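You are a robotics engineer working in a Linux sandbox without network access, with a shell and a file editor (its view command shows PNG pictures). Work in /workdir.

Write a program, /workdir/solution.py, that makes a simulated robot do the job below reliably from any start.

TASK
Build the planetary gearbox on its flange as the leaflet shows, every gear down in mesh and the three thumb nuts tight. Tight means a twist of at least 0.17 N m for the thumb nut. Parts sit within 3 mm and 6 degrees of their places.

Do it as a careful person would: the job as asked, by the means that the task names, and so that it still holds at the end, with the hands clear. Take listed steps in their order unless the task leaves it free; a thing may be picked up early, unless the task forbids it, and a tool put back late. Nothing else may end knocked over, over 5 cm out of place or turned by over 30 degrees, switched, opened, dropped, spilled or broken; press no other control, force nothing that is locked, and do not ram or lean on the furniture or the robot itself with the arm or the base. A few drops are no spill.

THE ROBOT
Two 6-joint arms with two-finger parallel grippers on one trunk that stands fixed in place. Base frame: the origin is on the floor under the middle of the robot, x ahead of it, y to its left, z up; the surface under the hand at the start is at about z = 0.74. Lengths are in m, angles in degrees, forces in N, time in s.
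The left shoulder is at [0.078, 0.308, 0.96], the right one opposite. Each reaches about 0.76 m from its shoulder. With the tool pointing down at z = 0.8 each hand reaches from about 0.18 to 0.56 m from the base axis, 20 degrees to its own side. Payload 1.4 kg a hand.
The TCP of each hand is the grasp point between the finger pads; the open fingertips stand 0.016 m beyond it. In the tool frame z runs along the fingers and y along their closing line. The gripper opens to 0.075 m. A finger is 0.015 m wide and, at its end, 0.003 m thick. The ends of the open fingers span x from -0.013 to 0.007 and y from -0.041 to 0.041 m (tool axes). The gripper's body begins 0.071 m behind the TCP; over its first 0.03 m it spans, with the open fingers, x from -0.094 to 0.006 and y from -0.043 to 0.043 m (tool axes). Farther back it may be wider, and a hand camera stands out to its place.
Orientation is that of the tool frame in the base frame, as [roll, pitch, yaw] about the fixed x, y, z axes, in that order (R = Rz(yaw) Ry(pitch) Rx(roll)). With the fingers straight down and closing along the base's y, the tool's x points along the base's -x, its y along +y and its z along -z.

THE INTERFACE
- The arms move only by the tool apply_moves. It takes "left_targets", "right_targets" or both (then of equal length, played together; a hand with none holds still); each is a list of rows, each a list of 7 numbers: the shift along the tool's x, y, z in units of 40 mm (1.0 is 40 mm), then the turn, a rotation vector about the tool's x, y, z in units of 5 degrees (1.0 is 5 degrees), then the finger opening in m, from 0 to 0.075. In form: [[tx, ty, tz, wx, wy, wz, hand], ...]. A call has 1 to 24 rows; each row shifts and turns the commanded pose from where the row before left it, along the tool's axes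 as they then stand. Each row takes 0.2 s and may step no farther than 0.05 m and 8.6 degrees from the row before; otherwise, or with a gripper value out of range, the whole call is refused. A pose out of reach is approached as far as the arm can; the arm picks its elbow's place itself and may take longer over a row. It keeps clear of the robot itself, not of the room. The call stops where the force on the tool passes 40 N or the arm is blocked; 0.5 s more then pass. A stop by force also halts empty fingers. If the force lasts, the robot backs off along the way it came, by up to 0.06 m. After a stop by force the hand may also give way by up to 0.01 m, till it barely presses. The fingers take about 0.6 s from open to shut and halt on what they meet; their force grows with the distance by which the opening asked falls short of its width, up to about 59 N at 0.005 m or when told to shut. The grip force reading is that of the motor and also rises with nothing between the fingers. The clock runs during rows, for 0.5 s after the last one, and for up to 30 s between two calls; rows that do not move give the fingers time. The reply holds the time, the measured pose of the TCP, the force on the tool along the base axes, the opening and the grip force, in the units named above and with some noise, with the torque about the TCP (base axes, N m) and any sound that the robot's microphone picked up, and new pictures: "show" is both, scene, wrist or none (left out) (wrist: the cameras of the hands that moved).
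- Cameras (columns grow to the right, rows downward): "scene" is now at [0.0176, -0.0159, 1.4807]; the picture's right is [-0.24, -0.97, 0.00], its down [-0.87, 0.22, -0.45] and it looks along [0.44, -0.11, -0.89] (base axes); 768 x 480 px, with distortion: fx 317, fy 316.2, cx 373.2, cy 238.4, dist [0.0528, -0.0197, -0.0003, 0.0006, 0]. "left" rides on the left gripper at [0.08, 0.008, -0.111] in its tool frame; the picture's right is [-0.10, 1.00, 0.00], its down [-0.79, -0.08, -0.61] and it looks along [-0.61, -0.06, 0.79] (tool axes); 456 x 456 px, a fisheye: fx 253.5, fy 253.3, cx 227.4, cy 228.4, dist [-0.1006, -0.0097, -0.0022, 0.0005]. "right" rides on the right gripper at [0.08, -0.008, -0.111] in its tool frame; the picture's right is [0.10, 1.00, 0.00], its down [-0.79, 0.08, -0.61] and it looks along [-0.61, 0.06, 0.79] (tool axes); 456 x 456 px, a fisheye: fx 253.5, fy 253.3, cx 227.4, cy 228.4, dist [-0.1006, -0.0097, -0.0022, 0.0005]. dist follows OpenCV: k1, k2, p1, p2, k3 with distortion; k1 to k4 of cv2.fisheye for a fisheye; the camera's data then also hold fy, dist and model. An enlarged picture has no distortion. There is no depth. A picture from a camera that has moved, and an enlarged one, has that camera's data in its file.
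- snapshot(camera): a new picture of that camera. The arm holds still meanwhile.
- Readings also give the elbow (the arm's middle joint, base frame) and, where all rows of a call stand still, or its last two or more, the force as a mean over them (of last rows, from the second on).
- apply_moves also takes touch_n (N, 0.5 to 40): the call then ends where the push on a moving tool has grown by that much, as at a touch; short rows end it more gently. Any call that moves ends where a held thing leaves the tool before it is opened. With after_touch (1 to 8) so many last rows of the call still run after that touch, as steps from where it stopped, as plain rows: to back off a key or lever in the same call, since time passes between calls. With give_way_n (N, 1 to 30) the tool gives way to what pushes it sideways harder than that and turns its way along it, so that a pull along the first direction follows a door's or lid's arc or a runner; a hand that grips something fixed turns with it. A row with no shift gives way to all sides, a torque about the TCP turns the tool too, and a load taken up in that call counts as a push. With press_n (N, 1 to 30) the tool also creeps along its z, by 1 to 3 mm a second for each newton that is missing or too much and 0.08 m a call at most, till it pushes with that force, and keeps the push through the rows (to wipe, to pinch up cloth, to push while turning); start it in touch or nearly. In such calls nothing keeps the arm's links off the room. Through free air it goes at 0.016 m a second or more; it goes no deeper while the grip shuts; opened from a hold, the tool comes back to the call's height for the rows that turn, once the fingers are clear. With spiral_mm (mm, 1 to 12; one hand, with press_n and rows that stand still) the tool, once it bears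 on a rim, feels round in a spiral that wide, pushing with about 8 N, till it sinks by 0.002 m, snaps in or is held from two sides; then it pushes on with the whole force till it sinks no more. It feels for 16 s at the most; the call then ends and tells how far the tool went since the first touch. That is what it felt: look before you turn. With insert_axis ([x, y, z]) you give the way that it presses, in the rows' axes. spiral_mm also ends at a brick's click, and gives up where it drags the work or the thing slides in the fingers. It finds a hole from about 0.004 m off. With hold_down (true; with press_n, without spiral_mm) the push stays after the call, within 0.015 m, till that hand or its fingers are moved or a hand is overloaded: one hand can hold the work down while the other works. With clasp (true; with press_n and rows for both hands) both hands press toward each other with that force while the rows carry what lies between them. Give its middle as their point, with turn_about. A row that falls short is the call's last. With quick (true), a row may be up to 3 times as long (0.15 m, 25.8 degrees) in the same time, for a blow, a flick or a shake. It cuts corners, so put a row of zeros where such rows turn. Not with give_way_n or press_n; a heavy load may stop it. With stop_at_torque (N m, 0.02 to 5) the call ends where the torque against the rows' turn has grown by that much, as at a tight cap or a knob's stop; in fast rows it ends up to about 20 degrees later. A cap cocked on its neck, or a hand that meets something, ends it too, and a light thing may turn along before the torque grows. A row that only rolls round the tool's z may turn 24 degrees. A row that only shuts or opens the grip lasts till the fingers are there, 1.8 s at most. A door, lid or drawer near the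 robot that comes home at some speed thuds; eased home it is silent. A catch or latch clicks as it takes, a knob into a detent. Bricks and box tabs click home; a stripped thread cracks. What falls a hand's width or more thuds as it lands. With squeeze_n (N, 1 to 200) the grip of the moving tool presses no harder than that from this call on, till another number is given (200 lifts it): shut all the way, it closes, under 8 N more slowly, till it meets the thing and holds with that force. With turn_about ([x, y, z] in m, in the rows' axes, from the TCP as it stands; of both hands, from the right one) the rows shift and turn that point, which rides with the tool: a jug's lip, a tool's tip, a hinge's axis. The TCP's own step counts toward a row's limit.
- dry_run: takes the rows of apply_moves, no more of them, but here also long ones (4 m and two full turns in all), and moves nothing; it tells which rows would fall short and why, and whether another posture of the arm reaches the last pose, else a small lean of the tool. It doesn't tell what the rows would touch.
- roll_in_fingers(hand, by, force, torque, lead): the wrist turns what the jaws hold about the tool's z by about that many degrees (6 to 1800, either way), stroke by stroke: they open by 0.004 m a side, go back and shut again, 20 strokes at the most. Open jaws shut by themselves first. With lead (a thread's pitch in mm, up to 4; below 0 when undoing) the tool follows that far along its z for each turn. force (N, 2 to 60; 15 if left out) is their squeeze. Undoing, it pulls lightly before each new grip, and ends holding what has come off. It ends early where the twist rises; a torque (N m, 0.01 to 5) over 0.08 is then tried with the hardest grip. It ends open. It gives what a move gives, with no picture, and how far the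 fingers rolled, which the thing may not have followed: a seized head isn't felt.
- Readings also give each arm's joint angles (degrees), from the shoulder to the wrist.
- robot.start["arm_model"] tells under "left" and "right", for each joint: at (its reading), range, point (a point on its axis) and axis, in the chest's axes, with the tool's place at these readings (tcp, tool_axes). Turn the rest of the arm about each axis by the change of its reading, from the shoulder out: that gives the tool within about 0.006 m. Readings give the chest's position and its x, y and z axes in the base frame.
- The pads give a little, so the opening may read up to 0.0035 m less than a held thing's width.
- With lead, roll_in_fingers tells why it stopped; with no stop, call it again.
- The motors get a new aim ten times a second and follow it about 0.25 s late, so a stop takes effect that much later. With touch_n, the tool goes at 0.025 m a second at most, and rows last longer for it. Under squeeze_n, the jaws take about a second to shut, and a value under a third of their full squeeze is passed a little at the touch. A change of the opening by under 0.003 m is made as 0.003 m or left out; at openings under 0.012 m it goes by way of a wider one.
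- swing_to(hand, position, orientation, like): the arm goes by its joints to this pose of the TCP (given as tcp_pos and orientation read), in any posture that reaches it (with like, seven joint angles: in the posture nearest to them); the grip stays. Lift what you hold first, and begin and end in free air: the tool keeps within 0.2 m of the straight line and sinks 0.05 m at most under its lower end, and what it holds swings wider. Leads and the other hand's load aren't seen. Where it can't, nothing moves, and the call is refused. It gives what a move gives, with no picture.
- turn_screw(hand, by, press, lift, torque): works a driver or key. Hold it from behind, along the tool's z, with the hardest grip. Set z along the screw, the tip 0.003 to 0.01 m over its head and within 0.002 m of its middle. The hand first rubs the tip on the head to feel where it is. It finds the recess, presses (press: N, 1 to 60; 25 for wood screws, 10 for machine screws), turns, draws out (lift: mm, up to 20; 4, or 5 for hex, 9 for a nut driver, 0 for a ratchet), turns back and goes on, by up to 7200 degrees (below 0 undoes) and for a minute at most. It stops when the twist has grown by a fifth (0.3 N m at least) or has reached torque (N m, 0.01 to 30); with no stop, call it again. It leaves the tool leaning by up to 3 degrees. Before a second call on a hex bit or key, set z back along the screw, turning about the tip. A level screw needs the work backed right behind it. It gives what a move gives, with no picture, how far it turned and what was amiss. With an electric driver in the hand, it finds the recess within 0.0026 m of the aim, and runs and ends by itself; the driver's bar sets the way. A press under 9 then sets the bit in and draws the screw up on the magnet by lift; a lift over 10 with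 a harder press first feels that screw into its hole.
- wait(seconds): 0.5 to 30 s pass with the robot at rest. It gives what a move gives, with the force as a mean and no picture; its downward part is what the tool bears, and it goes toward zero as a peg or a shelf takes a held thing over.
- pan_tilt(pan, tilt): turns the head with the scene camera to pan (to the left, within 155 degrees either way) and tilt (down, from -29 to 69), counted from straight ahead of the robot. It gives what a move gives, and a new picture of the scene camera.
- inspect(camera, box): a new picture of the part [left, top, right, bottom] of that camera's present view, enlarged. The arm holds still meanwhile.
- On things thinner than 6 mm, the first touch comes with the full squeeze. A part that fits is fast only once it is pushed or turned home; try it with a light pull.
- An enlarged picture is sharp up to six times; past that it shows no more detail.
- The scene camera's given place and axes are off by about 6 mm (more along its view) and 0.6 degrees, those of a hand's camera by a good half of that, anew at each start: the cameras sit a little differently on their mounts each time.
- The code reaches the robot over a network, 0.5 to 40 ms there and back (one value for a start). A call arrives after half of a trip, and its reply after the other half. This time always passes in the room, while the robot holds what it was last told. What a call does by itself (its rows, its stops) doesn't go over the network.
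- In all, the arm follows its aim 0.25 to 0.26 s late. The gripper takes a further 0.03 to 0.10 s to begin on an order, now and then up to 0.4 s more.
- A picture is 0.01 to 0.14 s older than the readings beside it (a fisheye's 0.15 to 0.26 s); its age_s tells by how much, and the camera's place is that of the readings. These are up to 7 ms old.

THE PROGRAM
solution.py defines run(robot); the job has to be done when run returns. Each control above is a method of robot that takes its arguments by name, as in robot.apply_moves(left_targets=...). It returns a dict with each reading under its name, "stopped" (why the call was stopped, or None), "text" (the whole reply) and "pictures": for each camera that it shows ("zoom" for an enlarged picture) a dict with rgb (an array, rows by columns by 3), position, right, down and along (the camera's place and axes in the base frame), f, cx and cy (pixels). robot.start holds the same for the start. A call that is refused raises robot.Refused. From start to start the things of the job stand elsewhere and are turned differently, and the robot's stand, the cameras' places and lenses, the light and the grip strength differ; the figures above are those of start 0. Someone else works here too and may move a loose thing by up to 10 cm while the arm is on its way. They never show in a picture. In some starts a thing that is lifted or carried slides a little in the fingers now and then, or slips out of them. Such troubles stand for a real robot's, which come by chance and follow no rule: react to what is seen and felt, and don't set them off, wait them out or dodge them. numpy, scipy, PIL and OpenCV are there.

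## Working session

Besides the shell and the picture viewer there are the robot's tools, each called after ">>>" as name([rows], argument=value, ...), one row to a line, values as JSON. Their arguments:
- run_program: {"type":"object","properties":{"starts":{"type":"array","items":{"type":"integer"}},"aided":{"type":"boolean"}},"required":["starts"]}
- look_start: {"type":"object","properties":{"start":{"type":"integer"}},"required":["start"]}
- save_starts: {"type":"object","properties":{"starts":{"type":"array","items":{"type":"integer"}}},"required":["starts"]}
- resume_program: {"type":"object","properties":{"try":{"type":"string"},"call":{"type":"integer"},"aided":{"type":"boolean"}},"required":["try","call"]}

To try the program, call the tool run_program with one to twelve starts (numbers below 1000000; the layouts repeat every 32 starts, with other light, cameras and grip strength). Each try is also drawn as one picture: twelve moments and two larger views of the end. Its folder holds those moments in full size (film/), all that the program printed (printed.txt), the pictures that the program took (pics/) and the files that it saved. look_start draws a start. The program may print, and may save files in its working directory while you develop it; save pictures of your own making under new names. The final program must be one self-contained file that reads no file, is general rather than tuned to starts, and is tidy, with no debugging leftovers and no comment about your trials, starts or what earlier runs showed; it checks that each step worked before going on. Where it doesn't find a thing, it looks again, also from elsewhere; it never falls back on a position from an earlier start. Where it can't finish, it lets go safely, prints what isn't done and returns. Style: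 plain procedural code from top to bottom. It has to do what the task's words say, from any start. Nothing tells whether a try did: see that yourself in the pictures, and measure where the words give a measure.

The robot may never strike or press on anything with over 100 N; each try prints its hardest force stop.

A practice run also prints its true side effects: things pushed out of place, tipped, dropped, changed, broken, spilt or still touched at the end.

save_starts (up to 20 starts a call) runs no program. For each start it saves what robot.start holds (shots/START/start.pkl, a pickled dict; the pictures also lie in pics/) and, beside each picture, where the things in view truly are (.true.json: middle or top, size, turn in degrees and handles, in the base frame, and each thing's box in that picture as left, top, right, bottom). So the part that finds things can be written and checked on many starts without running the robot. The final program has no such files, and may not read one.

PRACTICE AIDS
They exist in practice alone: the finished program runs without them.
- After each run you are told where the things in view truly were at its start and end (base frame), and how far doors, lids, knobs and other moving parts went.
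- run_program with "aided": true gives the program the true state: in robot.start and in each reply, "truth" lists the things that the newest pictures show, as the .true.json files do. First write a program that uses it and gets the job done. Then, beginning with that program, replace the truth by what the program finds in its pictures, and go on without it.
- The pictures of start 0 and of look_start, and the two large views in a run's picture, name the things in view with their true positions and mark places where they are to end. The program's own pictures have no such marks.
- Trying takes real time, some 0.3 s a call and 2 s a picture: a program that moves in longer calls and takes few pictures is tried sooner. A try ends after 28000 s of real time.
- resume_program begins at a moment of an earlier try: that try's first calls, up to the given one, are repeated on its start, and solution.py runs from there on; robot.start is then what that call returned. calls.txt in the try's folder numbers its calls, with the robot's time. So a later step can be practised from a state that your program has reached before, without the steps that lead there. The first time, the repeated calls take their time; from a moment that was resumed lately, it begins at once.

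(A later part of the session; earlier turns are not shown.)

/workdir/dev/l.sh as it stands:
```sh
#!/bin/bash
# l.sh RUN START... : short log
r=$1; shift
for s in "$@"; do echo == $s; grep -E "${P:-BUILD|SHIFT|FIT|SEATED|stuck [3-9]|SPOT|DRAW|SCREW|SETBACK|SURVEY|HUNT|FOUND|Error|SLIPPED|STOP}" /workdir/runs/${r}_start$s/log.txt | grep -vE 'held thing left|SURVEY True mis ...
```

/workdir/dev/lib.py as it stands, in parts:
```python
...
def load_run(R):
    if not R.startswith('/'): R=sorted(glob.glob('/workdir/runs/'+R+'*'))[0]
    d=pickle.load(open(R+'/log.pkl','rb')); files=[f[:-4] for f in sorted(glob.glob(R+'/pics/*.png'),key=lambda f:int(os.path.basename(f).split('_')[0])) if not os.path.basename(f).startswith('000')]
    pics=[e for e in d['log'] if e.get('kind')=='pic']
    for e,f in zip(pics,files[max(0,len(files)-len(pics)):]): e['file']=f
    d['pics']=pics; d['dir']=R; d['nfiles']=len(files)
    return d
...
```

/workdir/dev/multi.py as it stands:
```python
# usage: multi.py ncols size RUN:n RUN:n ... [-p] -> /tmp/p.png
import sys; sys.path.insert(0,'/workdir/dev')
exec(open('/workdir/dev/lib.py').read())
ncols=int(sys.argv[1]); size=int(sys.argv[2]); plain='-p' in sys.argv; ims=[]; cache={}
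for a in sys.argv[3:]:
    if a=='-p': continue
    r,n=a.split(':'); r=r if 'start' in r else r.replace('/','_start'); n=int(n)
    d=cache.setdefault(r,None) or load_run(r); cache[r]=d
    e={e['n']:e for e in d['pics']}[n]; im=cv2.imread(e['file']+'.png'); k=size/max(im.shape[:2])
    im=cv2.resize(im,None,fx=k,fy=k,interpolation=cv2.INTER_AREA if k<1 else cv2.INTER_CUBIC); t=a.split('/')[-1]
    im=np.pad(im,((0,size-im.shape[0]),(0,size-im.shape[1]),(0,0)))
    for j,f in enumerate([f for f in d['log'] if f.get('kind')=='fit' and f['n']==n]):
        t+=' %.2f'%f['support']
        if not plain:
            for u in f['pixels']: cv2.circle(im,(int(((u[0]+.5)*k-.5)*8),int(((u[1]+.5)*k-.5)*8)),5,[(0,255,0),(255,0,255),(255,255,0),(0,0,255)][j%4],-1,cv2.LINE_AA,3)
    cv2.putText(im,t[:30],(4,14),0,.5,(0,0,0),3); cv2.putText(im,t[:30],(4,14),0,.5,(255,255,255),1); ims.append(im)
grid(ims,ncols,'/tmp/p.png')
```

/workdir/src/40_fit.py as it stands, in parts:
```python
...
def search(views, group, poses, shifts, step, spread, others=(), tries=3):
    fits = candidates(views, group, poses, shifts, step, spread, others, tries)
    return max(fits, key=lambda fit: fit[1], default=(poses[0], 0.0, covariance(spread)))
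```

>>> run_program(starts=[196,198,200,203,204,207,208,210,211,212,194,213], aided=true)

```text
start 196: the program ran to its end; ended at 2025 s after 1285 calls; force stops 0; side effects: none; picture: runs/032_start196/film.png
truly, at the start (base frame, m): gearbox flange middle [0.474, 0.05, 0.791], turned -90.0 degrees; bronze bush middle [0.319, 0.181, 0.749], turned 111.0 degrees; blue output carrier middle [0.405, 0.417, 0.763], turned 163.0 degrees; orange sun carrier middle [0.498, -0.269, 0.76], turned 116.0 degrees; ring gear middle [0.455, 0.199, 0.753], turned 166.0 degrees; planet gear middle [0.403, 0.308, 0.749], turned -143.0 degrees; planet gear middle [0.571, 0.293, 0.749], turned -94.0 degrees; planet gear middle [0.616, 0.111, 0.749], turned -50.0 degrees; ring gear middle [0.541, -0.099, 0.753], turned 127.0 degrees; planet gear middle [0.368, -0.327, 0.749], turned 131.0 degrees; planet gear middle [0.34, -0.086, 0.749], turned -141.0 degrees; planet gear middle [0.391, -0.167, 0.749], turned 152.0 degrees; red sun gear middle [0.353, -0.268, 0.764], turned -170.0 degrees; gearbox cover middle [0.307, 0.025, 0.753], turned -88.0 degrees; thumb nut middle [0.535, -0.367, 0.746], turned -164.0 degrees; thumb nut middle [0.649, -0.256, 0.746], turned -118.0 degrees
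truly, at the end (base frame, m): gearbox flange middle [0.365, 0.08, 0.791], turned -29.0 degrees; bronze bush middle [0.364, 0.08, 0.759], turned 53.0 degrees; blue output carrier middle [0.364, 0.08, 0.769], turned 90.0 degrees; orange sun carrier middle [0.365, 0.08, 0.798], turned 175.0 degrees; ring gear middle [0.358, 0.08, 0.773], turned 91.0 degrees; planet gear middle [0.376, 0.059, 0.785], turned 153.0 degrees; planet gear middle [0.376, 0.101, 0.785], turned -56.0 degrees; planet gear middle [0.386, 0.09, 0.811], turned -74.0 degrees; ring gear middle [0.368, 0.074, 0.799], turned -149.0 degrees; planet gear middle [0.345, 0.093, 0.811], turned -137.0 degrees; planet gear middle [0.34, 0.08, 0.785], turned -87.0 degrees; planet gear middle [0.363, 0.056, 0.811], turned -168.0 degrees; red sun gear middle [0.365, 0.079, 0.826], turned -145.0 degrees; gearbox cover middle [0.368, 0.074, 0.825], turned -149.0 degrees; thumb nut middle [0.39, 0.038, 0.833], turned -148.0 degrees; thumb nut middle [0.389, 0.122, 0.833], turned -91.0 degrees
The gearbox is built and its nuts are tight.

start 198: the program ran to its end; ended at 2069 s after 1318 calls; force stops 0; side effects: none; picture: runs/032_start198/film.png
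truly, at the start (base frame, m): gearbox flange middle [0.504, 0.059, 0.791], turned -70.0 degrees; bronze bush middle [0.39, 0.184, 0.749], turned -66.0 degrees; blue output carrier middle [0.553, 0.419, 0.763], turned 128.0 degrees; orange sun carrier middle [0.305, -0.325, 0.76], turned -93.0 degrees; ring gear middle [0.505, 0.229, 0.753], turned -84.0 degrees; planet gear middle [0.288, 0.215, 0.749], turned 155.0 degrees; planet gear middle [0.284, 0.157, 0.749], turned 102.0 degrees; planet gear middle [0.407, 0.452, 0.749], turned -2.0 degrees; ring gear middle [0.501, -0.127, 0.753], turned -90.0 degrees; planet gear middle [0.616, -0.357, 0.749], turned 86.0 degrees; planet gear middle [0.418, -0.134, 0.749], turned -99.0 degrees; planet gear middle [0.561, -0.324, 0.749], turned -167.0 degrees; red sun gear middle [0.343, -0.123, 0.764], turned 124.0 degrees; gearbox cover middle [0.33, 0.062, 0.753], turned -93.0 degrees; thumb nut middle [0.394, -0.066, 0.746], turned -86.0 degrees; thumb nut middle [0.326, -0.058, 0.746], turned -14.0 degrees
truly, at the end (base frame, m): gearbox flange middle [0.349, 0.08, 0.791], turned -1.0 degrees; bronze bush middle [0.35, 0.079, 0.759], turned -98.0 degrees; blue output carrier middle [0.35, 0.079, 0.769], turned -23.0 degrees; orange sun carrier middle [0.35, 0.079, 0.798], turned -2.0 degrees; ring gear middle [0.355, 0.076, 0.773], turned -121.0 degrees; planet gear middle [0.365, 0.06, 0.785], turned 164.0 degrees; planet gear middle [0.36, 0.102, 0.785], turned 103.0 degrees; planet gear middle [0.326, 0.076, 0.785], turned -49.0 degrees; ring gear middle [0.355, 0.076, 0.799], turned -121.0 degrees; planet gear middle [0.37, 0.066, 0.811], turned 180.0 degrees; planet gear middle [0.351, 0.103, 0.811],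 turned -59.0 degrees; planet gear middle [0.329, 0.068, 0.811], turned -149.0 degrees; red sun gear middle [0.35, 0.079, 0.826], turned 145.0 degrees; gearbox cover middle [0.355, 0.076, 0.825], turned -121.0 degrees; thumb nut middle [0.391, 0.055, 0.833], turned -110.0 degrees; thumb nut middle [0.307, 0.056, 0.833], turned -34.0 degrees
Setback: the ring is not where it was
The gearbox is built and its nuts are tight.

start 200: the program ran to its end; ended at 2008 s after 1269 calls; force stops 0; side effects: none; picture: runs/032_start200/film.png
truly, at the start (base frame, m): gearbox flange middle [0.526, 0.085, 0.791], turned 112.0 degrees; bronze bush middle [0.426, 0.455, 0.749], turned 78.0 degrees; blue output carrier middle [0.5, 0.38, 0.763], turned -7.0 degrees; orange sun carrier middle [0.303, -0.078, 0.76], turned -93.0 degrees; ring gear middle [0.551, 0.241, 0.753], turned -105.0 degrees; planet gear middle [0.442, 0.296, 0.749], turned -151.0 degrees; planet gear middle [0.403, 0.165, 0.749], turned 6.0 degrees; planet gear middle [0.623, 0.406, 0.749], turned 87.0 degrees; ring gear middle [0.516, -0.068, 0.753], turned 102.0 degrees; planet gear middle [0.312, -0.002, 0.749], turned 26.0 degrees; planet gear middle [0.404, -0.005, 0.749], turned -149.0 degrees; planet gear middle [0.463, -0.247, 0.749], turned -57.0 degrees; red sun gear middle [0.465, -0.186, 0.764], turned 171.0 degrees; gearbox cover middle [0.3, 0.131, 0.753], turned -34.0 degrees; thumb nut middle [0.574, -0.318, 0.746], turned 115.0 degrees; thumb nut middle [0.355, -0.153, 0.746], turned 161.0 degrees
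truly, at the end (base frame, m): gearbox flange middle [0.347, 0.098, 0.791], turned 123.0 degrees; bronze bush middle [0.347, 0.098, 0.759], turned 10.0 degrees; blue output carrier middle [0.346, 0.098, 0.769], turned -80.0 degrees; orange sun carrier middle [0.346, 0.097, 0.798], turned -60.0 degrees; ring gear middle [0.352, 0.095, 0.773], turned -117.0 degrees; planet gear middle [0.338, 0.075, 0.785], turned 141.0 degrees; planet gear middle [0.37, 0.102, 0.785], turned -10.0 degrees; planet gear middle [0.325, 0.109, 0.811], turned 5.0 degrees; ring gear middle [0.341, 0.095, 0.799], turned 123.0 degrees; planet gear middle [0.331, 0.116, 0.785], turned 16.0 degrees; planet gear middle [0.367, 0.11, 0.811], turned -142.0 degrees; planet gear middle [0.346, 0.073, 0.811], turned -23.0 degrees; red sun gear middle [0.346, 0.098, 0.826], turned -156.0 degrees; gearbox cover middle [0.346, 0.104, 0.825], turned 3.0 degrees; thumb nut middle [0.345, 0.147, 0.833], turned 143.0 degrees; thumb nut middle [0.306, 0.072, 0.833], turned 166.0 degrees
The gearbox is built and its nuts are tight.

start 203: the program ran to its end; ended at 2077 s after 1340 calls; force stops 0; side effects: none; picture: runs/032_start203/film.png
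truly, at the start (base frame, m): gearbox flange middle [0.472, -0.075, 0.791], turned -95.0 degrees; bronze bush middle [0.453, 0.196, 0.749], turned 123.0 degrees; blue output carrier middle [0.548, 0.187, 0.763], turned 110.0 degrees; orange sun carrier middle [0.452, -0.539, 0.76], turned -59.0 degrees; ring gear middle [0.513, 0.077, 0.753], turned -7.0 degrees; planet gear middle [0.285, 0.158, 0.749], turned -50.0 degrees; planet gear middle [0.576, -0.035, 0.749], turned 55.0 degrees; planet gear middle [0.42, 0.113, 0.749], turned 103.0 degrees; ring gear middle [0.452, -0.266, 0.753], turned 6.0 degrees; planet gear middle [0.578, -0.496, 0.749], turned 22.0 degrees; planet gear middle [0.356, -0.185, 0.749], turned 149.0 degrees; planet gear middle [0.359, -0.255, 0.749], turned -53.0 degrees; red sun gear middle [0.542, -0.415, 0.764], turned 127.0 degrees; gearbox cover middle [0.318, -0.039, 0.753], turned -116.0 degrees; thumb nut middle [0.308, -0.346, 0.746], turned 15.0 degrees; thumb nut middle [0.392, -0.375, 0.746], turned -126.0 degrees
truly, at the end (base frame, m): gearbox flange middle [0.361, -0.064, 0.791], turned -104.0 degrees; bronze bush middle [0.36, -0.064, 0.759], turned -1.0 degrees; blue output carrier middle [0.36, -0.064, 0.769], turned -90.0 degrees; orange sun carrier middle [0.36, -0.063, 0.798], turned -46.0 degrees; ring gear middle [0.359, -0.057, 0.799], turned 16.0 degrees; planet gear middle [0.384, -0.063, 0.785], turned -42.0 degrees; planet gear middle [0.338, -0.056, 0.811], turned 17.0 degrees; planet gear middle [0.366, -0.086, 0.811], turned 47.0 degrees; ring gear middle [0.359, -0.058, 0.773], turned 16.0 degrees; planet gear middle [0.378, -0.047, 0.811], turned 81.0 degrees; planet gear middle [0.348, -0.043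, 0.785], turned -163.0 degrees; planet gear middle [0.348, -0.085, 0.785], turned -37.0 degrees; red sun gear middle [0.361, -0.064, 0.826], turned -172.0 degrees; gearbox cover middle [0.367, -0.066, 0.825], turned -104.0 degrees; thumb nut middle [0.347, -0.017, 0.833], turned 41.0 degrees; thumb nut middle [0.326, -0.099, 0.833], turned -112.0 degrees
The gearbox is built and its nuts are tight.

start 204: the program ran to its end; ended at 1989 s after 1280 calls; force stops 0; side effects: none; picture: runs/032_start204/film.png
truly, at the start (base frame, m): gearbox flange middle [0.472, -0.008, 0.791], turned -92.0 degrees; bronze bush middle [0.557, 0.278, 0.749], turned 166.0 degrees; blue output carrier middle [0.342, 0.149, 0.763], turned 113.0 degrees; orange sun carrier middle [0.403, -0.198, 0.76], turned 41.0 degrees; ring gear middle [0.526, 0.163, 0.753], turned 18.0 degrees; planet gear middle [0.595, 0.066, 0.749], turned -19.0 degrees; planet gear middle [0.302, 0.294, 0.749], turned 78.0 degrees; planet gear middle [0.287, 0.222, 0.749], turned -180.0 degrees; ring gear middle [0.558, -0.161, 0.753], turned 81.0 degrees; planet gear middle [0.319, -0.29, 0.749], turned -6.0 degrees; planet gear middle [0.445, -0.465, 0.749], turned -107.0 degrees; planet gear middle [0.357, -0.068, 0.749], turned 106.0 degrees; red sun gear middle [0.408, 0.225, 0.764], turned -133.0 degrees; gearbox cover middle [0.329, 0.034, 0.753], turned 71.0 degrees; thumb nut middle [0.268, -0.12, 0.746], turned -71.0 degrees; thumb nut middle [0.513, -0.297, 0.746], turned -83.0 degrees
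truly, at the end (base frame, m): gearbox flange middle [0.341, 0.066, 0.791], turned -11.0 degrees; blue output carrier middle [0.341, 0.066, 0.769], turned 20.0 degrees; orange sun carrier middle [0.34, 0.066, 0.798], turned 113.0 degrees; ring gear middle [0.342, 0.072, 0.773], turned -11.0 degrees; planet gear middle [0.36, 0.052, 0.811], turned -20.0 degrees; planet gear middle [0.325, 0.047, 0.785], turned 78.0 degrees; planet gear middle [0.364, 0.062, 0.785], turned 169.0 degrees; ring gear middle [0.335, 0.063, 0.799], turned 109.0 degrees; planet gear middle [0.344, 0.09, 0.811], turned 68.0 degrees; planet gear middle [0.318, 0.057, 0.811], turned -18.0 degrees; planet gear middle [0.333, 0.088, 0.785], turned 48.0 degrees; red sun gear middle [0.341, 0.066, 0.826], turned -143.0 degrees; gearbox cover middle [0.335, 0.064, 0.825], turned 109.0 degrees; thumb nut middle [0.295, 0.05, 0.833], turned -104.0 degrees; thumb nut middle [0.378, 0.033, 0.833], turned -76.0 degrees; thumb nut middle [0.351, 0.114, 0.833], turned 115.0 degrees
The gearbox is built and its nuts are tight.

start 207: the program ran to its end; ended at 2169 s after 1400 calls; force stops 0; side effects: none; picture: runs/032_start207/film.png
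truly, at the start (base frame, m): gearbox flange middle [0.496, 0.0, 0.791], turned -79.0 degrees; bronze bush middle [0.413, -0.163, 0.749], turned 116.0 degrees; blue output carrier middle [0.413, 0.168, 0.763], turned 55.0 degrees; orange sun carrier middle [0.363, -0.348, 0.76], turned -140.0 degrees; ring gear middle [0.553, 0.217, 0.753], turned 69.0 degrees; planet gear middle [0.367, 0.353, 0.749], turned -127.0 degrees; planet gear middle [0.513, 0.103, 0.749], turned -164.0 degrees; planet gear middle [0.502, 0.422, 0.749], turned -56.0 degrees; ring gear middle [0.695, -0.31, 0.753], turned -90.0 degrees; planet gear middle [0.368, -0.048, 0.749], turned -97.0 degrees; planet gear middle [0.447, -0.104, 0.749], turned 167.0 degrees; planet gear middle [0.279, -0.226, 0.749], turned -169.0 degrees; red sun gear middle [0.345, -0.216, 0.764], turned -154.0 degrees; gearbox cover middle [0.355, 0.04, 0.753], turned -86.0 degrees; thumb nut middle [0.476, -0.178, 0.746], turned 78.0 degrees; thumb nut middle [0.516, -0.302, 0.746], turned 30.0 degrees
truly, at the end (base frame, m): gearbox flange middle [0.354, 0.072, 0.791], turned -60.0 degrees; bronze bush middle [0.354, 0.072, 0.759], turned 135.0 degrees; blue output carrier middle [0.353, 0.072, 0.769], turned 1.0 degrees; orange sun carrier middle [0.353, 0.072, 0.798], turned -87.0 degrees; ring gear middle [0.359, 0.075, 0.773], turned -60.0 degrees; planet gear middle [0.374, 0.06, 0.785], turned -180.0 degrees; planet gear middle [0.342, 0.051, 0.811], turned 174.0 degrees; planet gear middle [0.377, 0.073, 0.811], turned -64.0 degrees; ring gear middle [0.359, 0.075, 0.799], turned -60.0 degrees; planet gear middle [0.333, 0.06, 0.785], turned -88.0 degrees; planet gear middle [0.353, 0.096, 0.785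], turned -124.0 degrees; planet gear middle [0.34, 0.092, 0.811], turned -158.0 degrees; red sun gear middle [0.354, 0.072, 0.826], turned -108.0 degrees; gearbox cover middle [0.36, 0.075, 0.825], turned -60.0 degrees; thumb nut middle [0.354, 0.023, 0.833], turned 74.0 degrees; thumb nut middle [0.311, 0.097, 0.833], turned 60.0 degrees
Setback: the blue is not where it was
The gearbox is built and its nuts are tight.

start 208: the program ran to its end; ended at 2144 s after 1407 calls; force stops 0; side effects: none; picture: runs/032_start208/film.png
truly, at the start (base frame, m): gearbox flange middle [0.474, 0.05, 0.791], turned -90.0 degrees; bronze bush middle [0.524, 0.379, 0.749], turned 118.0 degrees; blue output carrier middle [0.366, 0.442, 0.763], turned -115.0 degrees; orange sun carrier middle [0.407, -0.282, 0.76], turned 154.0 degrees; ring gear middle [0.453, 0.203, 0.753], turned -69.0 degrees; planet gear middle [0.264, 0.298, 0.749], turned 165.0 degrees; planet gear middle [0.354, 0.323, 0.749], turned 175.0 degrees; planet gear middle [0.432, 0.34, 0.749], turned -84.0 degrees; ring gear middle [0.521, -0.104, 0.753], turned 43.0 degrees; planet gear middle [0.494, -0.291, 0.749], turned 115.0 degrees; planet gear middle [0.31, -0.17, 0.749], turned -10.0 degrees; planet gear middle [0.324, -0.103, 0.749], turned 34.0 degrees; red sun gear middle [0.592, 0.01, 0.764], turned -144.0 degrees; gearbox cover middle [0.328, 0.049, 0.753], turned 37.0 degrees; thumb nut middle [0.541, -0.447, 0.746], turned -40.0 degrees; thumb nut middle [0.69, -0.174, 0.746], turned -4.0 degrees
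truly, at the end (base frame, m): gearbox flange middle [0.35, 0.085, 0.791], turned -32.0 degrees; bronze bush middle [0.349, 0.085, 0.759], turned -24.0 degrees; blue output carrier middle [0.349, 0.085, 0.769], turned 158.0 degrees; orange sun carrier middle [0.349, 0.086, 0.798], turned -138.0 degrees; ring gear middle [0.352, 0.08, 0.773], turned -152.0 degrees; planet gear middle [0.365, 0.068, 0.811], turned 151.0 degrees; planet gear middle [0.34, 0.063, 0.785], turned 125.0 degrees; planet gear middle [0.334, 0.104, 0.785], turned -143.0 degrees; ring gear middle [0.343, 0.086, 0.799], turned 88.0 degrees; planet gear middle [0.326, 0.081, 0.811], turned 92.0 degrees; planet gear middle [0.357, 0.109, 0.811], turned 29.0 degrees; planet gear middle [0.373, 0.089, 0.785], turned 6.0 degrees; red sun gear middle [0.35, 0.086, 0.826], turned -156.0 degrees; gearbox cover middle [0.343, 0.086, 0.825], turned 88.0 degrees; thumb nut middle [0.373, 0.042, 0.833], turned -14.0 degrees; thumb nut middle [0.376, 0.127, 0.833], turned 13.0 degrees
The gearbox is built and its nuts are tight.

start 210: the program ran to its end; ended at 2263 s after 1471 calls; force stops 0; side effects: none; picture: runs/032_start210/film.png
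truly, at the start (base frame, m): gearbox flange middle [0.563, -0.092, 0.791], turned -87.0 degrees; bronze bush middle [0.488, 0.184, 0.749], turned -170.0 degrees; blue output carrier middle [0.57, 0.224, 0.763], turned 2.0 degrees; orange sun carrier middle [0.474, -0.43, 0.76], turned 136.0 degrees; ring gear middle [0.567, 0.065, 0.753], turned -91.0 degrees; planet gear middle [0.41, 0.291, 0.749], turned 115.0 degrees; planet gear middle [0.329, 0.193, 0.749], turned -132.0 degrees; planet gear middle [0.329, 0.058, 0.749], turned -151.0 degrees; ring gear middle [0.592, -0.232, 0.753], turned 94.0 degrees; planet gear middle [0.358, -0.394, 0.749], turned -144.0 degrees; planet gear middle [0.502, -0.249, 0.749], turned 58.0 degrees; planet gear middle [0.427, -0.234, 0.749], turned -148.0 degrees; red sun gear middle [0.496, -0.333, 0.764], turned -111.0 degrees; gearbox cover middle [0.378, -0.074, 0.753], turned -170.0 degrees; thumb nut middle [0.624, -0.531, 0.746], turned -14.0 degrees; thumb nut middle [0.374, -0.513, 0.746], turned 10.0 degrees
truly, at the end (base frame, m): gearbox flange middle [0.389, -0.12, 0.791], turned 166.0 degrees; blue output carrier middle [0.389, -0.12, 0.769], turned -53.0 degrees; orange sun carrier middle [0.389, -0.12, 0.798], turned 159.0 degrees; ring gear middle [0.395, -0.119, 0.799], turned -74.0 degrees; planet gear middle [0.38, -0.143, 0.811], turned 90.0 degrees; planet gear middle [0.373, -0.102, 0.811], turned -149.0 degrees; planet gear middle [0.413, -0.117, 0.811], turned -176.0 degrees; ring gear middle [0.388, -0.126, 0.773], turned 166.0 degrees; planet gear middle [0.408, -0.106, 0.785], turned -86.0 degrees; planet gear middle [0.367, -0.111, 0.785], turned 5.0 degrees; planet gear middle [0.392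, -0.144, 0.785], turned -114.0 degrees; red sun gear middle [0.389, -0.121, 0.826], turned -72.0 degrees; gearbox cover middle [0.387, -0.127, 0.825], turned 166.0 degrees; thumb nut middle [0.436, -0.107, 0.833], turned 97.0 degrees; thumb nut middle [0.378, -0.168, 0.833], turned 38.0 degrees; thumb nut middle [0.354, -0.086, 0.833], turned -17.0 degrees
Setback: the arm was stopped on its way
Setback: the nut lies upside down
The gearbox is built and its nuts are tight.

start 211: the program ran to its end; ended at 2278 s after 1489 calls; force stops 0; side effects: none; picture: runs/032_start211/film.png
truly, at the start (base frame, m): gearbox flange middle [0.487, 0.06, 0.791], turned -89.0 degrees; bronze bush middle [0.312, 0.148, 0.749], turned -15.0 degrees; blue output carrier middle [0.282, 0.26, 0.763], turned -120.0 degrees; orange sun carrier middle [0.431, -0.277, 0.76], turned 176.0 degrees; ring gear middle [0.479, 0.36, 0.753], turned 75.0 degrees; planet gear middle [0.387, 0.324, 0.749], turned -7.0 degrees; planet gear middle [0.588, 0.234, 0.749], turned -3.0 degrees; planet gear middle [0.407, 0.221, 0.749], turned 97.0 degrees; ring gear middle [0.429, -0.101, 0.753], turned 97.0 degrees; planet gear middle [0.595, -0.273, 0.749], turned 123.0 degrees; planet gear middle [0.348, -0.223, 0.749], turned 114.0 degrees; planet gear middle [0.308, -0.043, 0.749], turned -127.0 degrees; red sun gear middle [0.538, 0.156, 0.764], turned 164.0 degrees; gearbox cover middle [0.354, 0.051, 0.753], turned -93.0 degrees; thumb nut middle [0.312, -0.109, 0.746], turned 67.0 degrees; thumb nut middle [0.385, -0.422, 0.746], turned 168.0 degrees
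truly, at the end (base frame, m): gearbox flange middle [0.368, 0.067, 0.791], turned -45.0 degrees; bronze bush middle [0.368, 0.067, 0.759], turned -101.0 degrees; blue output carrier middle [0.368, 0.067, 0.769], turned -171.0 degrees; orange sun carrier middle [0.369, 0.067, 0.798], turned -130.0 degrees; ring gear middle [0.362, 0.069, 0.773], turned 75.0 degrees; planet gear middle [0.372, 0.043, 0.785], turned -93.0 degrees; planet gear middle [0.347, 0.059, 0.811], turned 5.0 degrees; planet gear middle [0.387, 0.082, 0.785], turned 151.0 degrees; ring gear middle [0.362, 0.069, 0.799], turned 75.0 degrees; planet gear middle [0.373, 0.09, 0.811], turned -178.0 degrees; planet gear middle [0.387, 0.052, 0.811], turned 124.0 degrees; planet gear middle [0.346, 0.075, 0.785], turned -122.0 degrees; red sun gear middle [0.368, 0.068, 0.826], turned 157.0 degrees; gearbox cover middle [0.373, 0.072, 0.825], turned -45.0 degrees; thumb nut middle [0.403, 0.102, 0.833], turned 73.0 degrees; thumb nut middle [0.381, 0.02, 0.833], turned -158.0 degrees
Setback: the ring slipped out of the fingers
Setback: the fingers did not close on the nut
The gearbox is built and its nuts are tight.

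start 212: the program ran to its end; ended at 2063 s after 1349 calls; force stops 0; side effects: none; picture: runs/032_start212/film.png
truly, at the start (base frame, m): gearbox flange middle [0.494, -0.057, 0.791], turned 86.0 degrees; bronze bush middle [0.434, 0.292, 0.749], turned 91.0 degrees; blue output carrier middle [0.261, -0.047, 0.763], turned 95.0 degrees; orange sun carrier middle [0.391, -0.505, 0.76], turned 151.0 degrees; ring gear middle [0.315, 0.317, 0.753], turned 53.0 degrees; planet gear middle [0.455, 0.354, 0.749], turned -166.0 degrees; planet gear middle [0.398, 0.027, 0.749], turned 91.0 degrees; planet gear middle [0.331, 0.099, 0.749], turned 123.0 degrees; ring gear middle [0.459, 0.152, 0.753], turned -26.0 degrees; planet gear middle [0.265, -0.29, 0.749], turned -77.0 degrees; planet gear middle [0.433, -0.413, 0.749], turned -70.0 degrees; planet gear middle [0.641, -0.338, 0.749], turned -77.0 degrees; red sun gear middle [0.37, -0.377, 0.764], turned -65.0 degrees; gearbox cover middle [0.274, -0.187, 0.753], turned 34.0 degrees; thumb nut middle [0.488, -0.173, 0.746], turned -40.0 degrees; thumb nut middle [0.478, -0.265, 0.746], turned -140.0 degrees
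truly, at the end (base frame, m): gearbox flange middle [0.362, -0.067, 0.791], turned 86.0 degrees; bronze bush middle [0.361, -0.067, 0.759], turned 148.0 degrees; blue output carrier middle [0.361, -0.067, 0.769], turned 79.0 degrees; orange sun carrier middle [0.361, -0.067, 0.798], turned -120.0 degrees; ring gear middle [0.365, -0.062, 0.799], turned -34.0 degrees; planet gear middle [0.361, -0.044, 0.811], turned 109.0 degrees; planet gear middle [0.338, -0.063, 0.785], turned 70.0 degrees; planet gear middle [0.369, -0.09, 0.785], turned 104.0 degrees; ring gear middle [0.365, -0.062, 0.773], turned -33.0 degrees; planet gear middle [0.382, -0.08, 0.811], turned -71.0 degrees; planet gear middle [0.377, -0.049, 0.785], turned 10.0 degrees; planet gear middle [0.34, -0.08, 0.811], turned -69.0 degrees; red sun gear middle [0.361, -0.068, 0.826], turned -19.0 degrees; gearbox cover middle [0.365, -0.062, 0.825], turned -34.0 degrees; thumb nut middle [0.313, -0.064, 0.833], turned -48.0 degrees; thumb nut middle [0.383, -0.111, 0.833], turned -144.0 degrees
Setback: the planet is not where it was
The gearbox is built and its nuts are tight.

start 194: the program ran to its end; ended at 2220 s after 1404 calls; force stops 0; side effects: none; picture: runs/032_start194/film.png
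truly, at the start (base frame, m): gearbox flange middle [0.507, 0.029, 0.791], turned -85.0 degrees; bronze bush middle [0.401, 0.35, 0.749], turned 41.0 degrees; blue output carrier middle [0.33, 0.176, 0.761], turned 154.0 degrees; orange sun carrier middle [0.435, -0.159, 0.76], turned -179.0 degrees; ring gear middle [0.528, 0.18, 0.753], turned -152.0 degrees; planet gear middle [0.544, 0.413, 0.749], turned 21.0 degrees; planet gear middle [0.528, 0.296, 0.749], turned -2.0 degrees; planet gear middle [0.435, 0.45, 0.749], turned -122.0 degrees; ring gear middle [0.545, -0.134, 0.753], turned 18.0 degrees; planet gear middle [0.648, -0.202, 0.749], turned -134.0 degrees; planet gear middle [0.297, -0.165, 0.749], turned 50.0 degrees; planet gear middle [0.35, -0.03, 0.749], turned -60.0 degrees; red sun gear middle [0.42, -0.085, 0.764], turned 160.0 degrees; gearbox cover middle [0.316, 0.07, 0.753], turned -82.0 degrees; thumb nut middle [0.464, -0.35, 0.746], turned 91.0 degrees; thumb nut middle [0.485, -0.3, 0.746], turned 100.0 degrees
truly, at the end (base frame, m): gearbox flange middle [0.346, 0.091, 0.791], turned -18.0 degrees; bronze bush middle [0.346, 0.091, 0.759], turned -8.0 degrees; blue output carrier middle [0.346, 0.09, 0.769], turned 125.0 degrees; orange sun carrier middle [0.346, 0.089, 0.798], turned -133.0 degrees; ring gear middle [0.35, 0.086, 0.773], turned -138.0 degrees; planet gear middle [0.364, 0.073, 0.811], turned -27.0 degrees; planet gear middle [0.326, 0.076, 0.785], turned -9.0 degrees; planet gear middle [0.368, 0.08, 0.785], turned 119.0 degrees; ring gear middle [0.348, 0.096, 0.799], turned -18.0 degrees; planet gear middle [0.323, 0.082, 0.811], turned -119.0 degrees; planet gear middle [0.351, 0.112, 0.811], turned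 88.0 degrees; planet gear middle [0.344, 0.114, 0.785], turned 23.0 degrees; red sun gear middle [0.346, 0.09, 0.826], turned -176.0 degrees; gearbox cover middle [0.349, 0.085, 0.825], turned -138.0 degrees; thumb nut middle [0.36, 0.137, 0.833], turned 141.0 degrees; thumb nut middle [0.379, 0.054, 0.833], turned 115.0 degrees
The gearbox is built and its nuts are tight.

start 213: the program ran to its end; ended at 1093 s after 641 calls; force stops 0; side effects: gear ring on the floor; picture: runs/032_start213/film.png
truly, at the start (base frame, m): gearbox flange middle [0.593, 0.074, 0.791], turned 121.0 degrees; bronze bush middle [0.468, 0.151, 0.749], turned -42.0 degrees; blue output carrier middle [0.406, 0.246, 0.761], turned -67.0 degrees; orange sun carrier middle [0.463, -0.165, 0.76], turned 31.0 degrees; ring gear middle [0.624, 0.232, 0.753], turned -10.0 degrees; planet gear middle [0.494, 0.375, 0.749], turned -91.0 degrees; planet gear middle [0.702, 0.349, 0.749], turned -128.0 degrees; planet gear middle [0.497, 0.433, 0.749], turned -5.0 degrees; ring gear middle [0.599, -0.114, 0.753], turned 157.0 degrees; planet gear middle [0.39, -0.223, 0.749], turned 173.0 degrees; planet gear middle [0.519, -0.269, 0.749], turned 52.0 degrees; planet gear middle [0.617, -0.312, 0.749], turned -89.0 degrees; red sun gear middle [0.37, 0.14, 0.764], turned 25.0 degrees; gearbox cover middle [0.413, 0.003, 0.753], turned -61.0 degrees; thumb nut middle [0.371, -0.17, 0.746], turned -150.0 degrees; thumb nut middle [0.494, -0.33, 0.746], turned -47.0 degrees
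truly, at the end (base frame, m): gearbox flange middle [0.416, 0.163, 0.791], turned 16.0 degrees; bronze bush middle [0.415, 0.163, 0.759], turned -57.0 degrees; blue output carrier middle [0.416, 0.162, 0.769], turned -129.0 degrees; orange sun carrier middle [0.463, -0.165, 0.76], turned 31.0 degrees; planet gear middle [0.494, 0.375, 0.749], turned -91.0 degrees; planet gear middle [0.702, 0.349, 0.749], turned -128.0 degrees; planet gear middle [0.497, 0.433, 0.749], turned -5.0 degrees; ring gear middle [0.599, -0.114, 0.753], turned 157.0 degrees; planet gear middle [0.39, -0.223, 0.749], turned 173.0 degrees; planet gear middle [0.519, -0.269, 0.749], turned 52.0 degrees; planet gear middle [0.617, -0.312, 0.749], turned -89.0 degrees; red sun gear middle [0.381, 0.406, 0.764], turned 55.0 degrees; gearbox cover middle [0.403, 0.595, 0.753], turned 29.0 degrees; thumb nut middle [0.371, -0.17, 0.746], turned -150.0 degrees; thumb nut middle [0.494, -0.33, 0.746], turned -47.0 degrees; thumb nut middle [0.705, -0.158, 0.746], turned 177.0 degrees
Setback: the arm was stopped on its way
Setback: the ring is not where it was
Setback: the ring can't be got at
Setback: the ring can't be got at
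Setback: the ring can't be got at
Setback: the ring can't be got at
Setback: the ring can't be got at
Setback: the ring can't be got at
Setback: the ring can't be got at
Setback: the ring can't be got at
Setback: the ring can't be got at
Not done: build in the ring, build in the planet, build in the planet, build in the planet, build in the orange, build in the ring, build in the planet, build in the planet, build in the planet, build in the red, build in the cover, build in the nut, build in the nut, build in the nut, tighten a nut, tighten a nut, tighten a nut.
```

```bash
cd /workdir; awk '$1>530' runs/032_start213/log.txt | cut -c1-170 | grep -v "    left\|settled\|survey" | head -48; grep -n -i "sound\|thud\|left the" runs/032_start213/calls.txt | head -5; P="SETBACK|STOP|HUNT|FOUND|SHIFT nut|SHIFT ring" dev/l.sh 032 210 211
```

```text
 530.4 p77     lower left 11.23 stuck 1 [ 1.12 -1.12 -0.27 -0.13  0.13] F [-1.93  1.78  6.1 ]
 532.2 p77     lower left 11.10 stuck 2 [ 1.18 -1.07 -0.3  -0.17  0.13] F [-0.61  0.04  6.51]
 537.7 p78  locate left ring sup 0.90 miss [ 1.77 -1.47  0.99 -0.27  0.07  0.21] surprise 1.35 radius 14.00
 537.7 p78  CHECKPOINT 405 built 2
 539.3 p78     travel left (0, 0, 0, False) spare 22.43 [362.6   -6.01 816.77]
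 542.6 p79  locate left ring sup 0.92 miss [-1.32 -0.96  0.51 -0.13 -0.05 -0.29] surprise 3.19 radius 8.00
 542.6 p79  FACE 0.92 0.86
 542.6 p79  BUILD 2 ring left [400.78   0.8 ] lean 8.00 twist 1.43
 543.9 p79     travel left (0, 0, 0, False) spare 2.00 [362.    -6.1  793.77]
 546.4 p80  locate left ring sup 0.93 miss [-0.55 -0.47 -0.19 -0.08  0.   -0.11] surprise 0.79 radius 8.00
 546.4 p80  FACE 0.93 0.85
 555.5 p80  grip ring width 8.80 squeeze 52.70 [0.   0.14 1.15 0.06 0.02 0.4 ]
 558.6 p81  hold ring sup 0.93 change [-0.36 -0.   -0.04 -0.41  0.13 -0.26] tilt 0.38
 559.4 p81     travel left (135, 0, 0, False) spare 3.91 [400.37 122.98 905.77]
 561.6 p81  STOP/SOUND left stopped in row 7 (left hand): the held thing left the tool; the commanded pose is now the measured one [('heard', 'thud, thud')]
 562.3 p81  SETBACK the arm was stopped on its way ['run', 'do_next_piece', 'build_next', 'fit_in', 'travel']
 567.8 p81     travel left (0, 0, 0, False) spare 54.99 [161.43 517.51 960.  ]
 575.9 p81     travel right (0, 0, 0, False) spare 88.52 [391.65 -17.92 900.  ]
 583.4 p82  HUNT ring [406.89  -4.96] top 20 sup 0.57 [357.76   8.46 793.14] tilt 89.98
 595.1 p82     travel right (0, 0, 0, False) spare 83.74 [406.95 -14.96 900.  ]
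 599.2 p83  HUNT ring [406.89  -4.96] top 20 sup 0.69 [379.21 -22.94 793.42] tilt 71.42
 599.2 p84  find ring 0.63 [-0.2  11.9   1.54  6.55  0.25 -2.35] tilt 71.10
 599.2 p84  FOUND ring table [379.   -11.03 794.96] tilt 71.10
 610.6 p84     travel right (0, 0, 0, False) spare 20.80 [ 161.43 -517.51  960.  ]
 618.4 p91  SURVEY True missing {} lying [('ring', 71)]
 618.4 p91  CHECKPOINT 454 built 2
 625.6 p91     travel right (0, 0, 0, False) spare 0.57 [356.87  21.95 895.37]
 636.2 p92  find ring 0.20 [ -32.73    0.68    9.88   42.88 -117.88  128.49] tilt 109.35
 636.2 p92  SETBACK the ring is not where it was ['run', 'do_next_piece', 'build_next', 'shift_thing', 'look_first', 'find_loose', 'lose']
 640.7 p92     travel right (0, 0, 0, False) spare 44.43 [374.91   8.29 900.  ]
 646.6 p93  HUNT ring [366.7  -10.88] top 20 sup 0.71 [360.21  55.07 792.93] tilt 89.95
 646.6 p94  find ring 0.65 [ -0.35   6.45   0.98 -15.39   0.53  -0.26] tilt 89.61
 646.6 p94  FOUND ring table [359.86  61.52 793.91] tilt 89.61
 656.4 p94     travel right (0, 0, 0, False) spare 40.13 [ 161.43 -517.51  960.  ]
 663.8 p101 SURVEY True missing {} lying [('ring', 89)]
 663.8 p101 CHECKPOINT 478 built 2
 663.8 p101 SETBACK the ring can't be got at ['run', 'do_next_piece', 'build_next', 'shift_thing', 'lose']
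 672.0 p101    travel left (0, 0, 0, False) spare 25.13 [386.86  62.17 900.  ]
 678.1 p102 locate left flange sup 0.87 miss [ 2.41  0.87  0.47 -0.14  0.08 -1.02] surprise 1.05 radius 11.59
 678.1 p102    carrier 0.89 [ 0.21 -0.12  0.11  0.04  0.07 -0.16]
 678.1 p103 HUNT ring [346.86  61.72] top 103.00 sup 0.67 [349.54  43.24 806.84] tilt 96.50
 678.1 p104 find ring 0.64 [-0.5   3.44 -1.16 -2.81  0.21 -0.03] tilt 96.37
 678.1 p104 FOUND ring work [348.86  46.53 804.86] tilt 96.45
 695.2 p104    travel left (0, 0, 0, False) spare 27.26 [161.43 517.51 960.  ]
 701.1 p111 SURVEY True missing {} lying [('ring', 96)]
 701.1 p111 CHECKPOINT 494 built 2
 701.1 p111 SETBACK the ring can't be got at ['run', 'do_next_piece', 'build_next', 'shift_thing', 'lose']
 710.6 p111    travel left (0, 0, 0, False) spare 36.87 [369.7   25.37 900.  ]
== 210
1151 p181 SHIFT nut right [ 616 -342] to [ 484 -320] lean 28 tilt 0.00 to 0.00
1234 p194 SHIFT nut right [ 618 -528] to [ 456 -446] lean 36 tilt 0.00 to 0.00
1254 p196 SETBACK the arm was stopped on its way [build_next, shift_thing, put_down, travel]
1263 p197 HUNT nut [ 624 -530] top 20 sup 0.36 [ 652 -541 744] tilt 44
1272 p198 HUNT nut [ 624 -530] top 20 sup 0.42 [ 617 -473 743 ] tilt 48
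1292 p207 SETBACK the nut lies upside down [build_next, look_first, find_loose]
1312 p215 SHIFT nut right [ 572 -450 ] to [ 349 -266] lean 130 tilt 178 to 90
1355 p220 SHIFT nut right [ 351 -267] to [ 361 -263] lean 60 tilt 90 to 30
== 211
 687 p113 SETBACK the ring slipped out of the fingers [build_next, take, check_hold, check_grip, lose]
 697 p114 HUNT ring [ 437 -104] top 20 sup 0.88 [ 436 -105 738] tilt 0.39
 697 p115 FOUND ring table [ 435 -105 739] tilt 0.40
1308 p218 SHIFT nut right [ 669 -126] to [302 -40] lean 42 tilt 0.00 to 0.00
1320 p219 SETBACK the fingers did not close on the nut [build_next, shift_thing, take, close_on]
1347 p227 SHIFT nut right [ 694 -124] to [302 -40] lean 47 tilt 0.00 to 0.00
```

View /workdir/runs/032_start213/film.png

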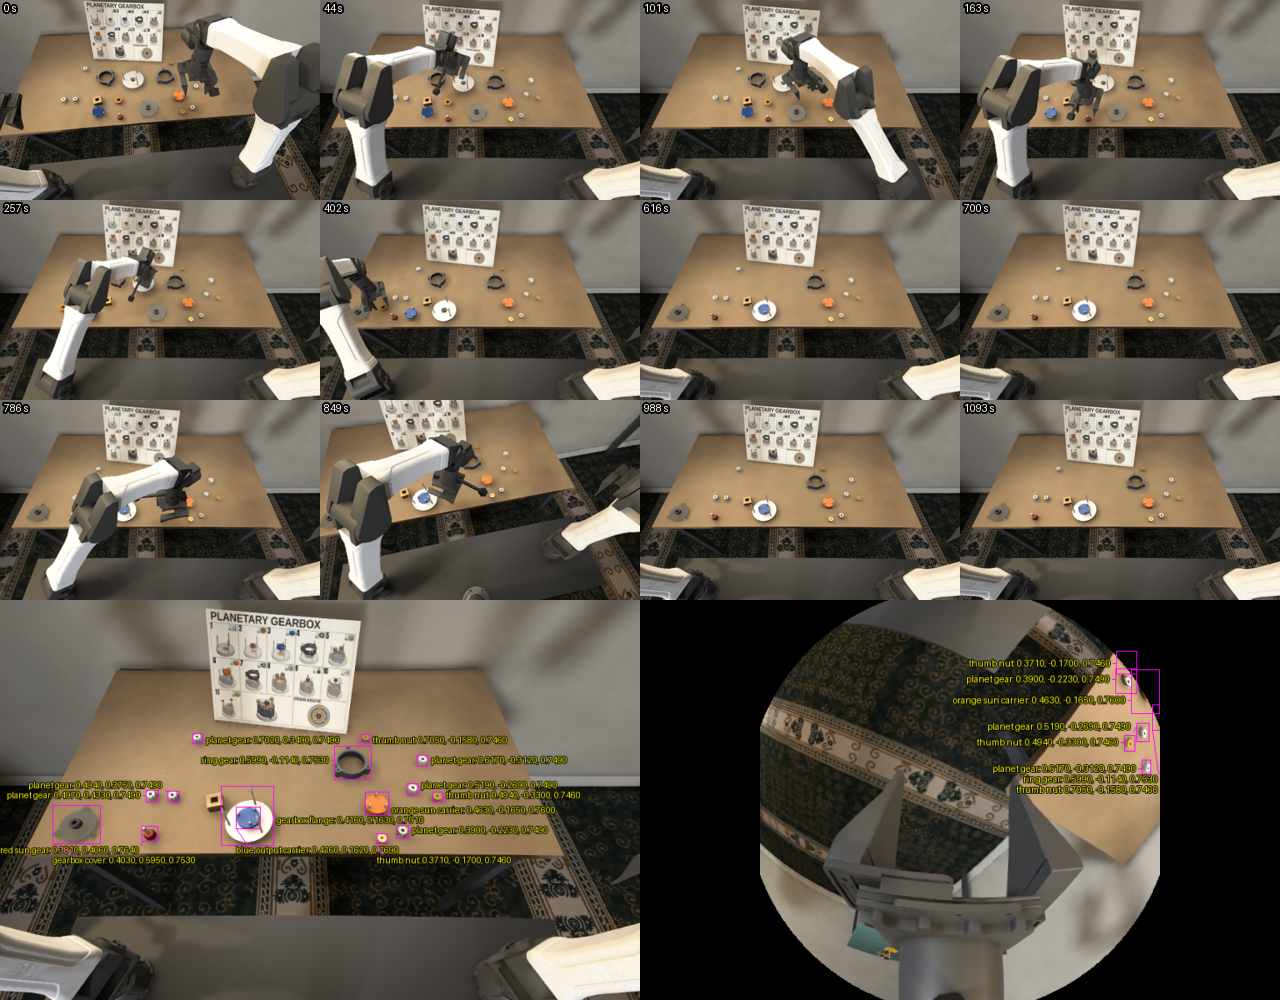

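```bash
cd /workdir && cat > /tmp/s.py <<'E'
import glob,re
n=0;lifts=0
for f in sorted(glob.glob('runs/02[1-9]_start*/log.txt')+glob.glob('runs/03*_start*/log.txt')):
    L=open(f).read().split('\n'); g=None; tr=''; act=''
    if any('SLIPPED' in l for l in L): continue
    k=sum(' grip ' in l and 'flange' not in l for l in L); n+=k>10; lifts+=k*(k>10); idx=0
    for l in L:
        if ' grip ' in l and 'flange' not in l: g=l.split(); tr=''; idx+=1
        if 'BUILD' in l or 'SHIFT' in l: act=' '.join(l.split()[2:3])
        if 'travel' in l: tr=re.sub(r'.*travel \w+ (\(.*\)).*',r'\1',l)
        if 'held thing left' in l and g and 'slip' not in g:
            nxt=[x for x in L[L.index(l):L.index(l)+6] if 'SETBACK' in x]
            if nxt and ('slipped' in nxt[0] or 'stopped' in nxt[0]):
                print(f[5:-8],'lift',idx,g[3],act,'dt %.1f'%(float(l.split()[0])-float(g[0])),re.search(r'row \d+',l)[0],tr,l[l.rfind('heard')+8:][:20] if 'heard' in l else ''); g.append('slip')
print(n,lifts)
E
python3 /tmp/s.py
```

```text
023_start10 lift 14 ring BUILD dt 2.6 row 8  
023_start3 lift 14 planet BUILD dt 23.4 row 5  882.4 p149    travel right 75 0 spare 3.68 rows 16 [368.13  80.72 896.23] 
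023_start4 lift 25 nut BUILD dt 6.3 row 8 1502.1 p288    travel left 135 0 spare 2.08 rows 14 [373.73 139.59 879.21] 'thud')]
023_start6 lift 4 ring BUILD dt 6.8 row 9  343.5 p61     travel left 135 0 spare 6.61 rows 14 [363.81 133.09 906.74] 'thud')]
023_start6 lift 16 planet SHIFT dt 6.2 row 7  943.8 p181    travel right 75 0 spare 2.00 rows 21 [269.96 -22.3  786.69] 
026_start65 lift 5 bush SHIFT dt 6.3 row 5  396.8 p57     travel left 75 0 0 spare 2.00 rows 18 [423.64 -50.99 786.5 ] 
028_start12 lift 16 cover BUILD dt 7.1 row 8 (135, 0, 0, False) 
028_start16 lift 2 bush BUILD dt 2.5 row 8  
028_start16 lift 5 ring BUILD dt 2.4 row 8  
028_start21 lift 7 bush BUILD dt 7.9 row 13 (135, 0, 0, False) 'thud')]
030_start44 lift 3 bush SHIFT dt 2.8 row 8  
031_start167 lift 19 nut BUILD dt 2.4 row 8  
032_start210 lift 21 nut SHIFT dt 6.0 row 7 (75, 0, 0, False) 
032_start211 lift 10 ring BUILD dt 2.4 row 8  
032_start213 lift 8 ring BUILD dt 6.1 row 7 (135, 0, 0, False) 'thud, thud')]
45 943
```

```bash
cd /workdir && awk '$1>1298 && $1<1362' runs/032_start211/log.txt | cut -c1-170 | grep -v "    left\|survey" | head -30; python3 - <<'E'
import pickle,sys
sys.path.insert(0,'dev')
exec(open('/workdir/dev/lib.py').read())
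d=load_run('/workdir/runs/032_start211')
for n in (217,218,219,221,226,227,228):
    e=d['pics'][n]
    print(n,[(t['centre'],t.get('yaw')) for t in e['truth'] or [] if 'nut' in t['name']])
E
python3 dev/multi.py 4 330 032/211:218 032/211:219 032/211:227 032/211:228
```

```text
1300.5 p217 locate right flange sup 0.74 miss [ 0.48 -0.3   0.21  0.01 -0.02  0.03] surprise 0.52 radius 4.00
1300.5 p217 SEATED nut sup 0.89 [ 0.01 -0.02 -0.21 -0.07 -0.04  0.  ]
1300.5 p217 CHECKPOINT 962 built 15
1302.9 p217    travel right (135, 0, 0, False) spare 5.88 [ 661.25 -128.34  799.36]
1308.3 p218 locate right nut sup 0.81 miss [-1.17 -1.05 -3.67 -0.07  0.24  0.  ] surprise 1.83 radius 14.00
1308.3 p218 FACE 0.86 0.56
1308.3 p218 SHIFT nut right [ 669.16 -126.68] to [302. -40.] lean 42.00 tilt 0.00 to 0.00
1309.8 p218    travel right (0, 0, 0, False) spare 2.00 [ 660.62 -128.97  776.36]
1312.3 p219 locate right nut sup 0.86 miss [-0.05  1.16 -0.76 -0.05  0.13 -0.  ] surprise 1.00 radius 8.00
1312.3 p219 FACE 0.90 0.58
1317.3 p219    settled 1 [ 1.14  1.65 -1.28  0.08 -0.5  -0.51]
1318.8 p219 grip nut width 0.00 squeeze 39.20 [-0.24 -2.07  1.71 -0.04  0.39  0.43]
1320.3 p219 SETBACK the fingers did not close on the nut ['run', 'do_next_piece', 'build_next', 'shift_thing', 'take', 'close_on']
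1326.8 p219    travel right (0, 0, 0, False) spare 53.86 [ 161.53 -517.51  960.  ]
1334.7 p226 SURVEY True missing {} lying []
1334.7 p226 CHECKPOINT 989 built 15
1339.4 p226    travel right (0, 0, 0, False) spare 9.45 [ 685.61 -128.34  798.35]
1347.4 p227 locate right nut sup 0.83 miss [ 1.08  0.29 -3.09 -0.09  0.15  0.  ] surprise 1.43 radius 14.00
1347.4 p227 FACE 0.88 0.58
1347.4 p227 SHIFT nut right [ 694.93 -124.27] to [302. -40.] lean 47.00 tilt 0.00 to 0.00
1349.3 p227    travel right (0, 0, 0, False) spare 1.99 [ 686.44 -128.23  775.35]
1351.7 p228 locate right nut sup 0.91 miss [ 0.37  0.24 -0.95 -0.09  0.1   0.  ] surprise 0.79 radius 8.00
1351.7 p228 FACE 0.91 0.59
1355.0 p228    settled 0 [ 0.36  0.51  0.46  0.09 -0.37  0.08]
1356.6 p228 grip nut width 22.00 squeeze 51.10 [-0.29 -0.84 -0.13 -0.09  0.34 -0.1 ]
1359.6 p229 hold nut sup 0.93 change [ 0.71  0.21 -0.12 -0.52  0.03  0.01] tilt 1.33
1360.5 p229    travel right (135, 0, 0, False) spare 6.31 [295.84 -48.88 780.59]
217 [([0.402, 0.102, 0.838], 103.0), ([0.381, 0.02, 0.838], -126.0)]
218 [([0.402, 0.102, 0.838], 103.0), ([0.381, 0.02, 0.838], -126.0)]
219 [([0.402, 0.102, 0.838], 103.0), ([0.381, 0.02, 0.838], -126.0)]
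221 [([0.402, 0.102, 0.838], 103.0), ([0.381, 0.02, 0.838], -126.0)]
226 [([0.402, 0.102, 0.838], 103.0), ([0.381, 0.02, 0.838], -126.0)]
227 [([0.402, 0.102, 0.838], 103.0), ([0.381, 0.02, 0.838], -126.0)]
228 [([0.402, 0.102, 0.838], 103.0), ([0.381, 0.02, 0.838], -126.0)]
```

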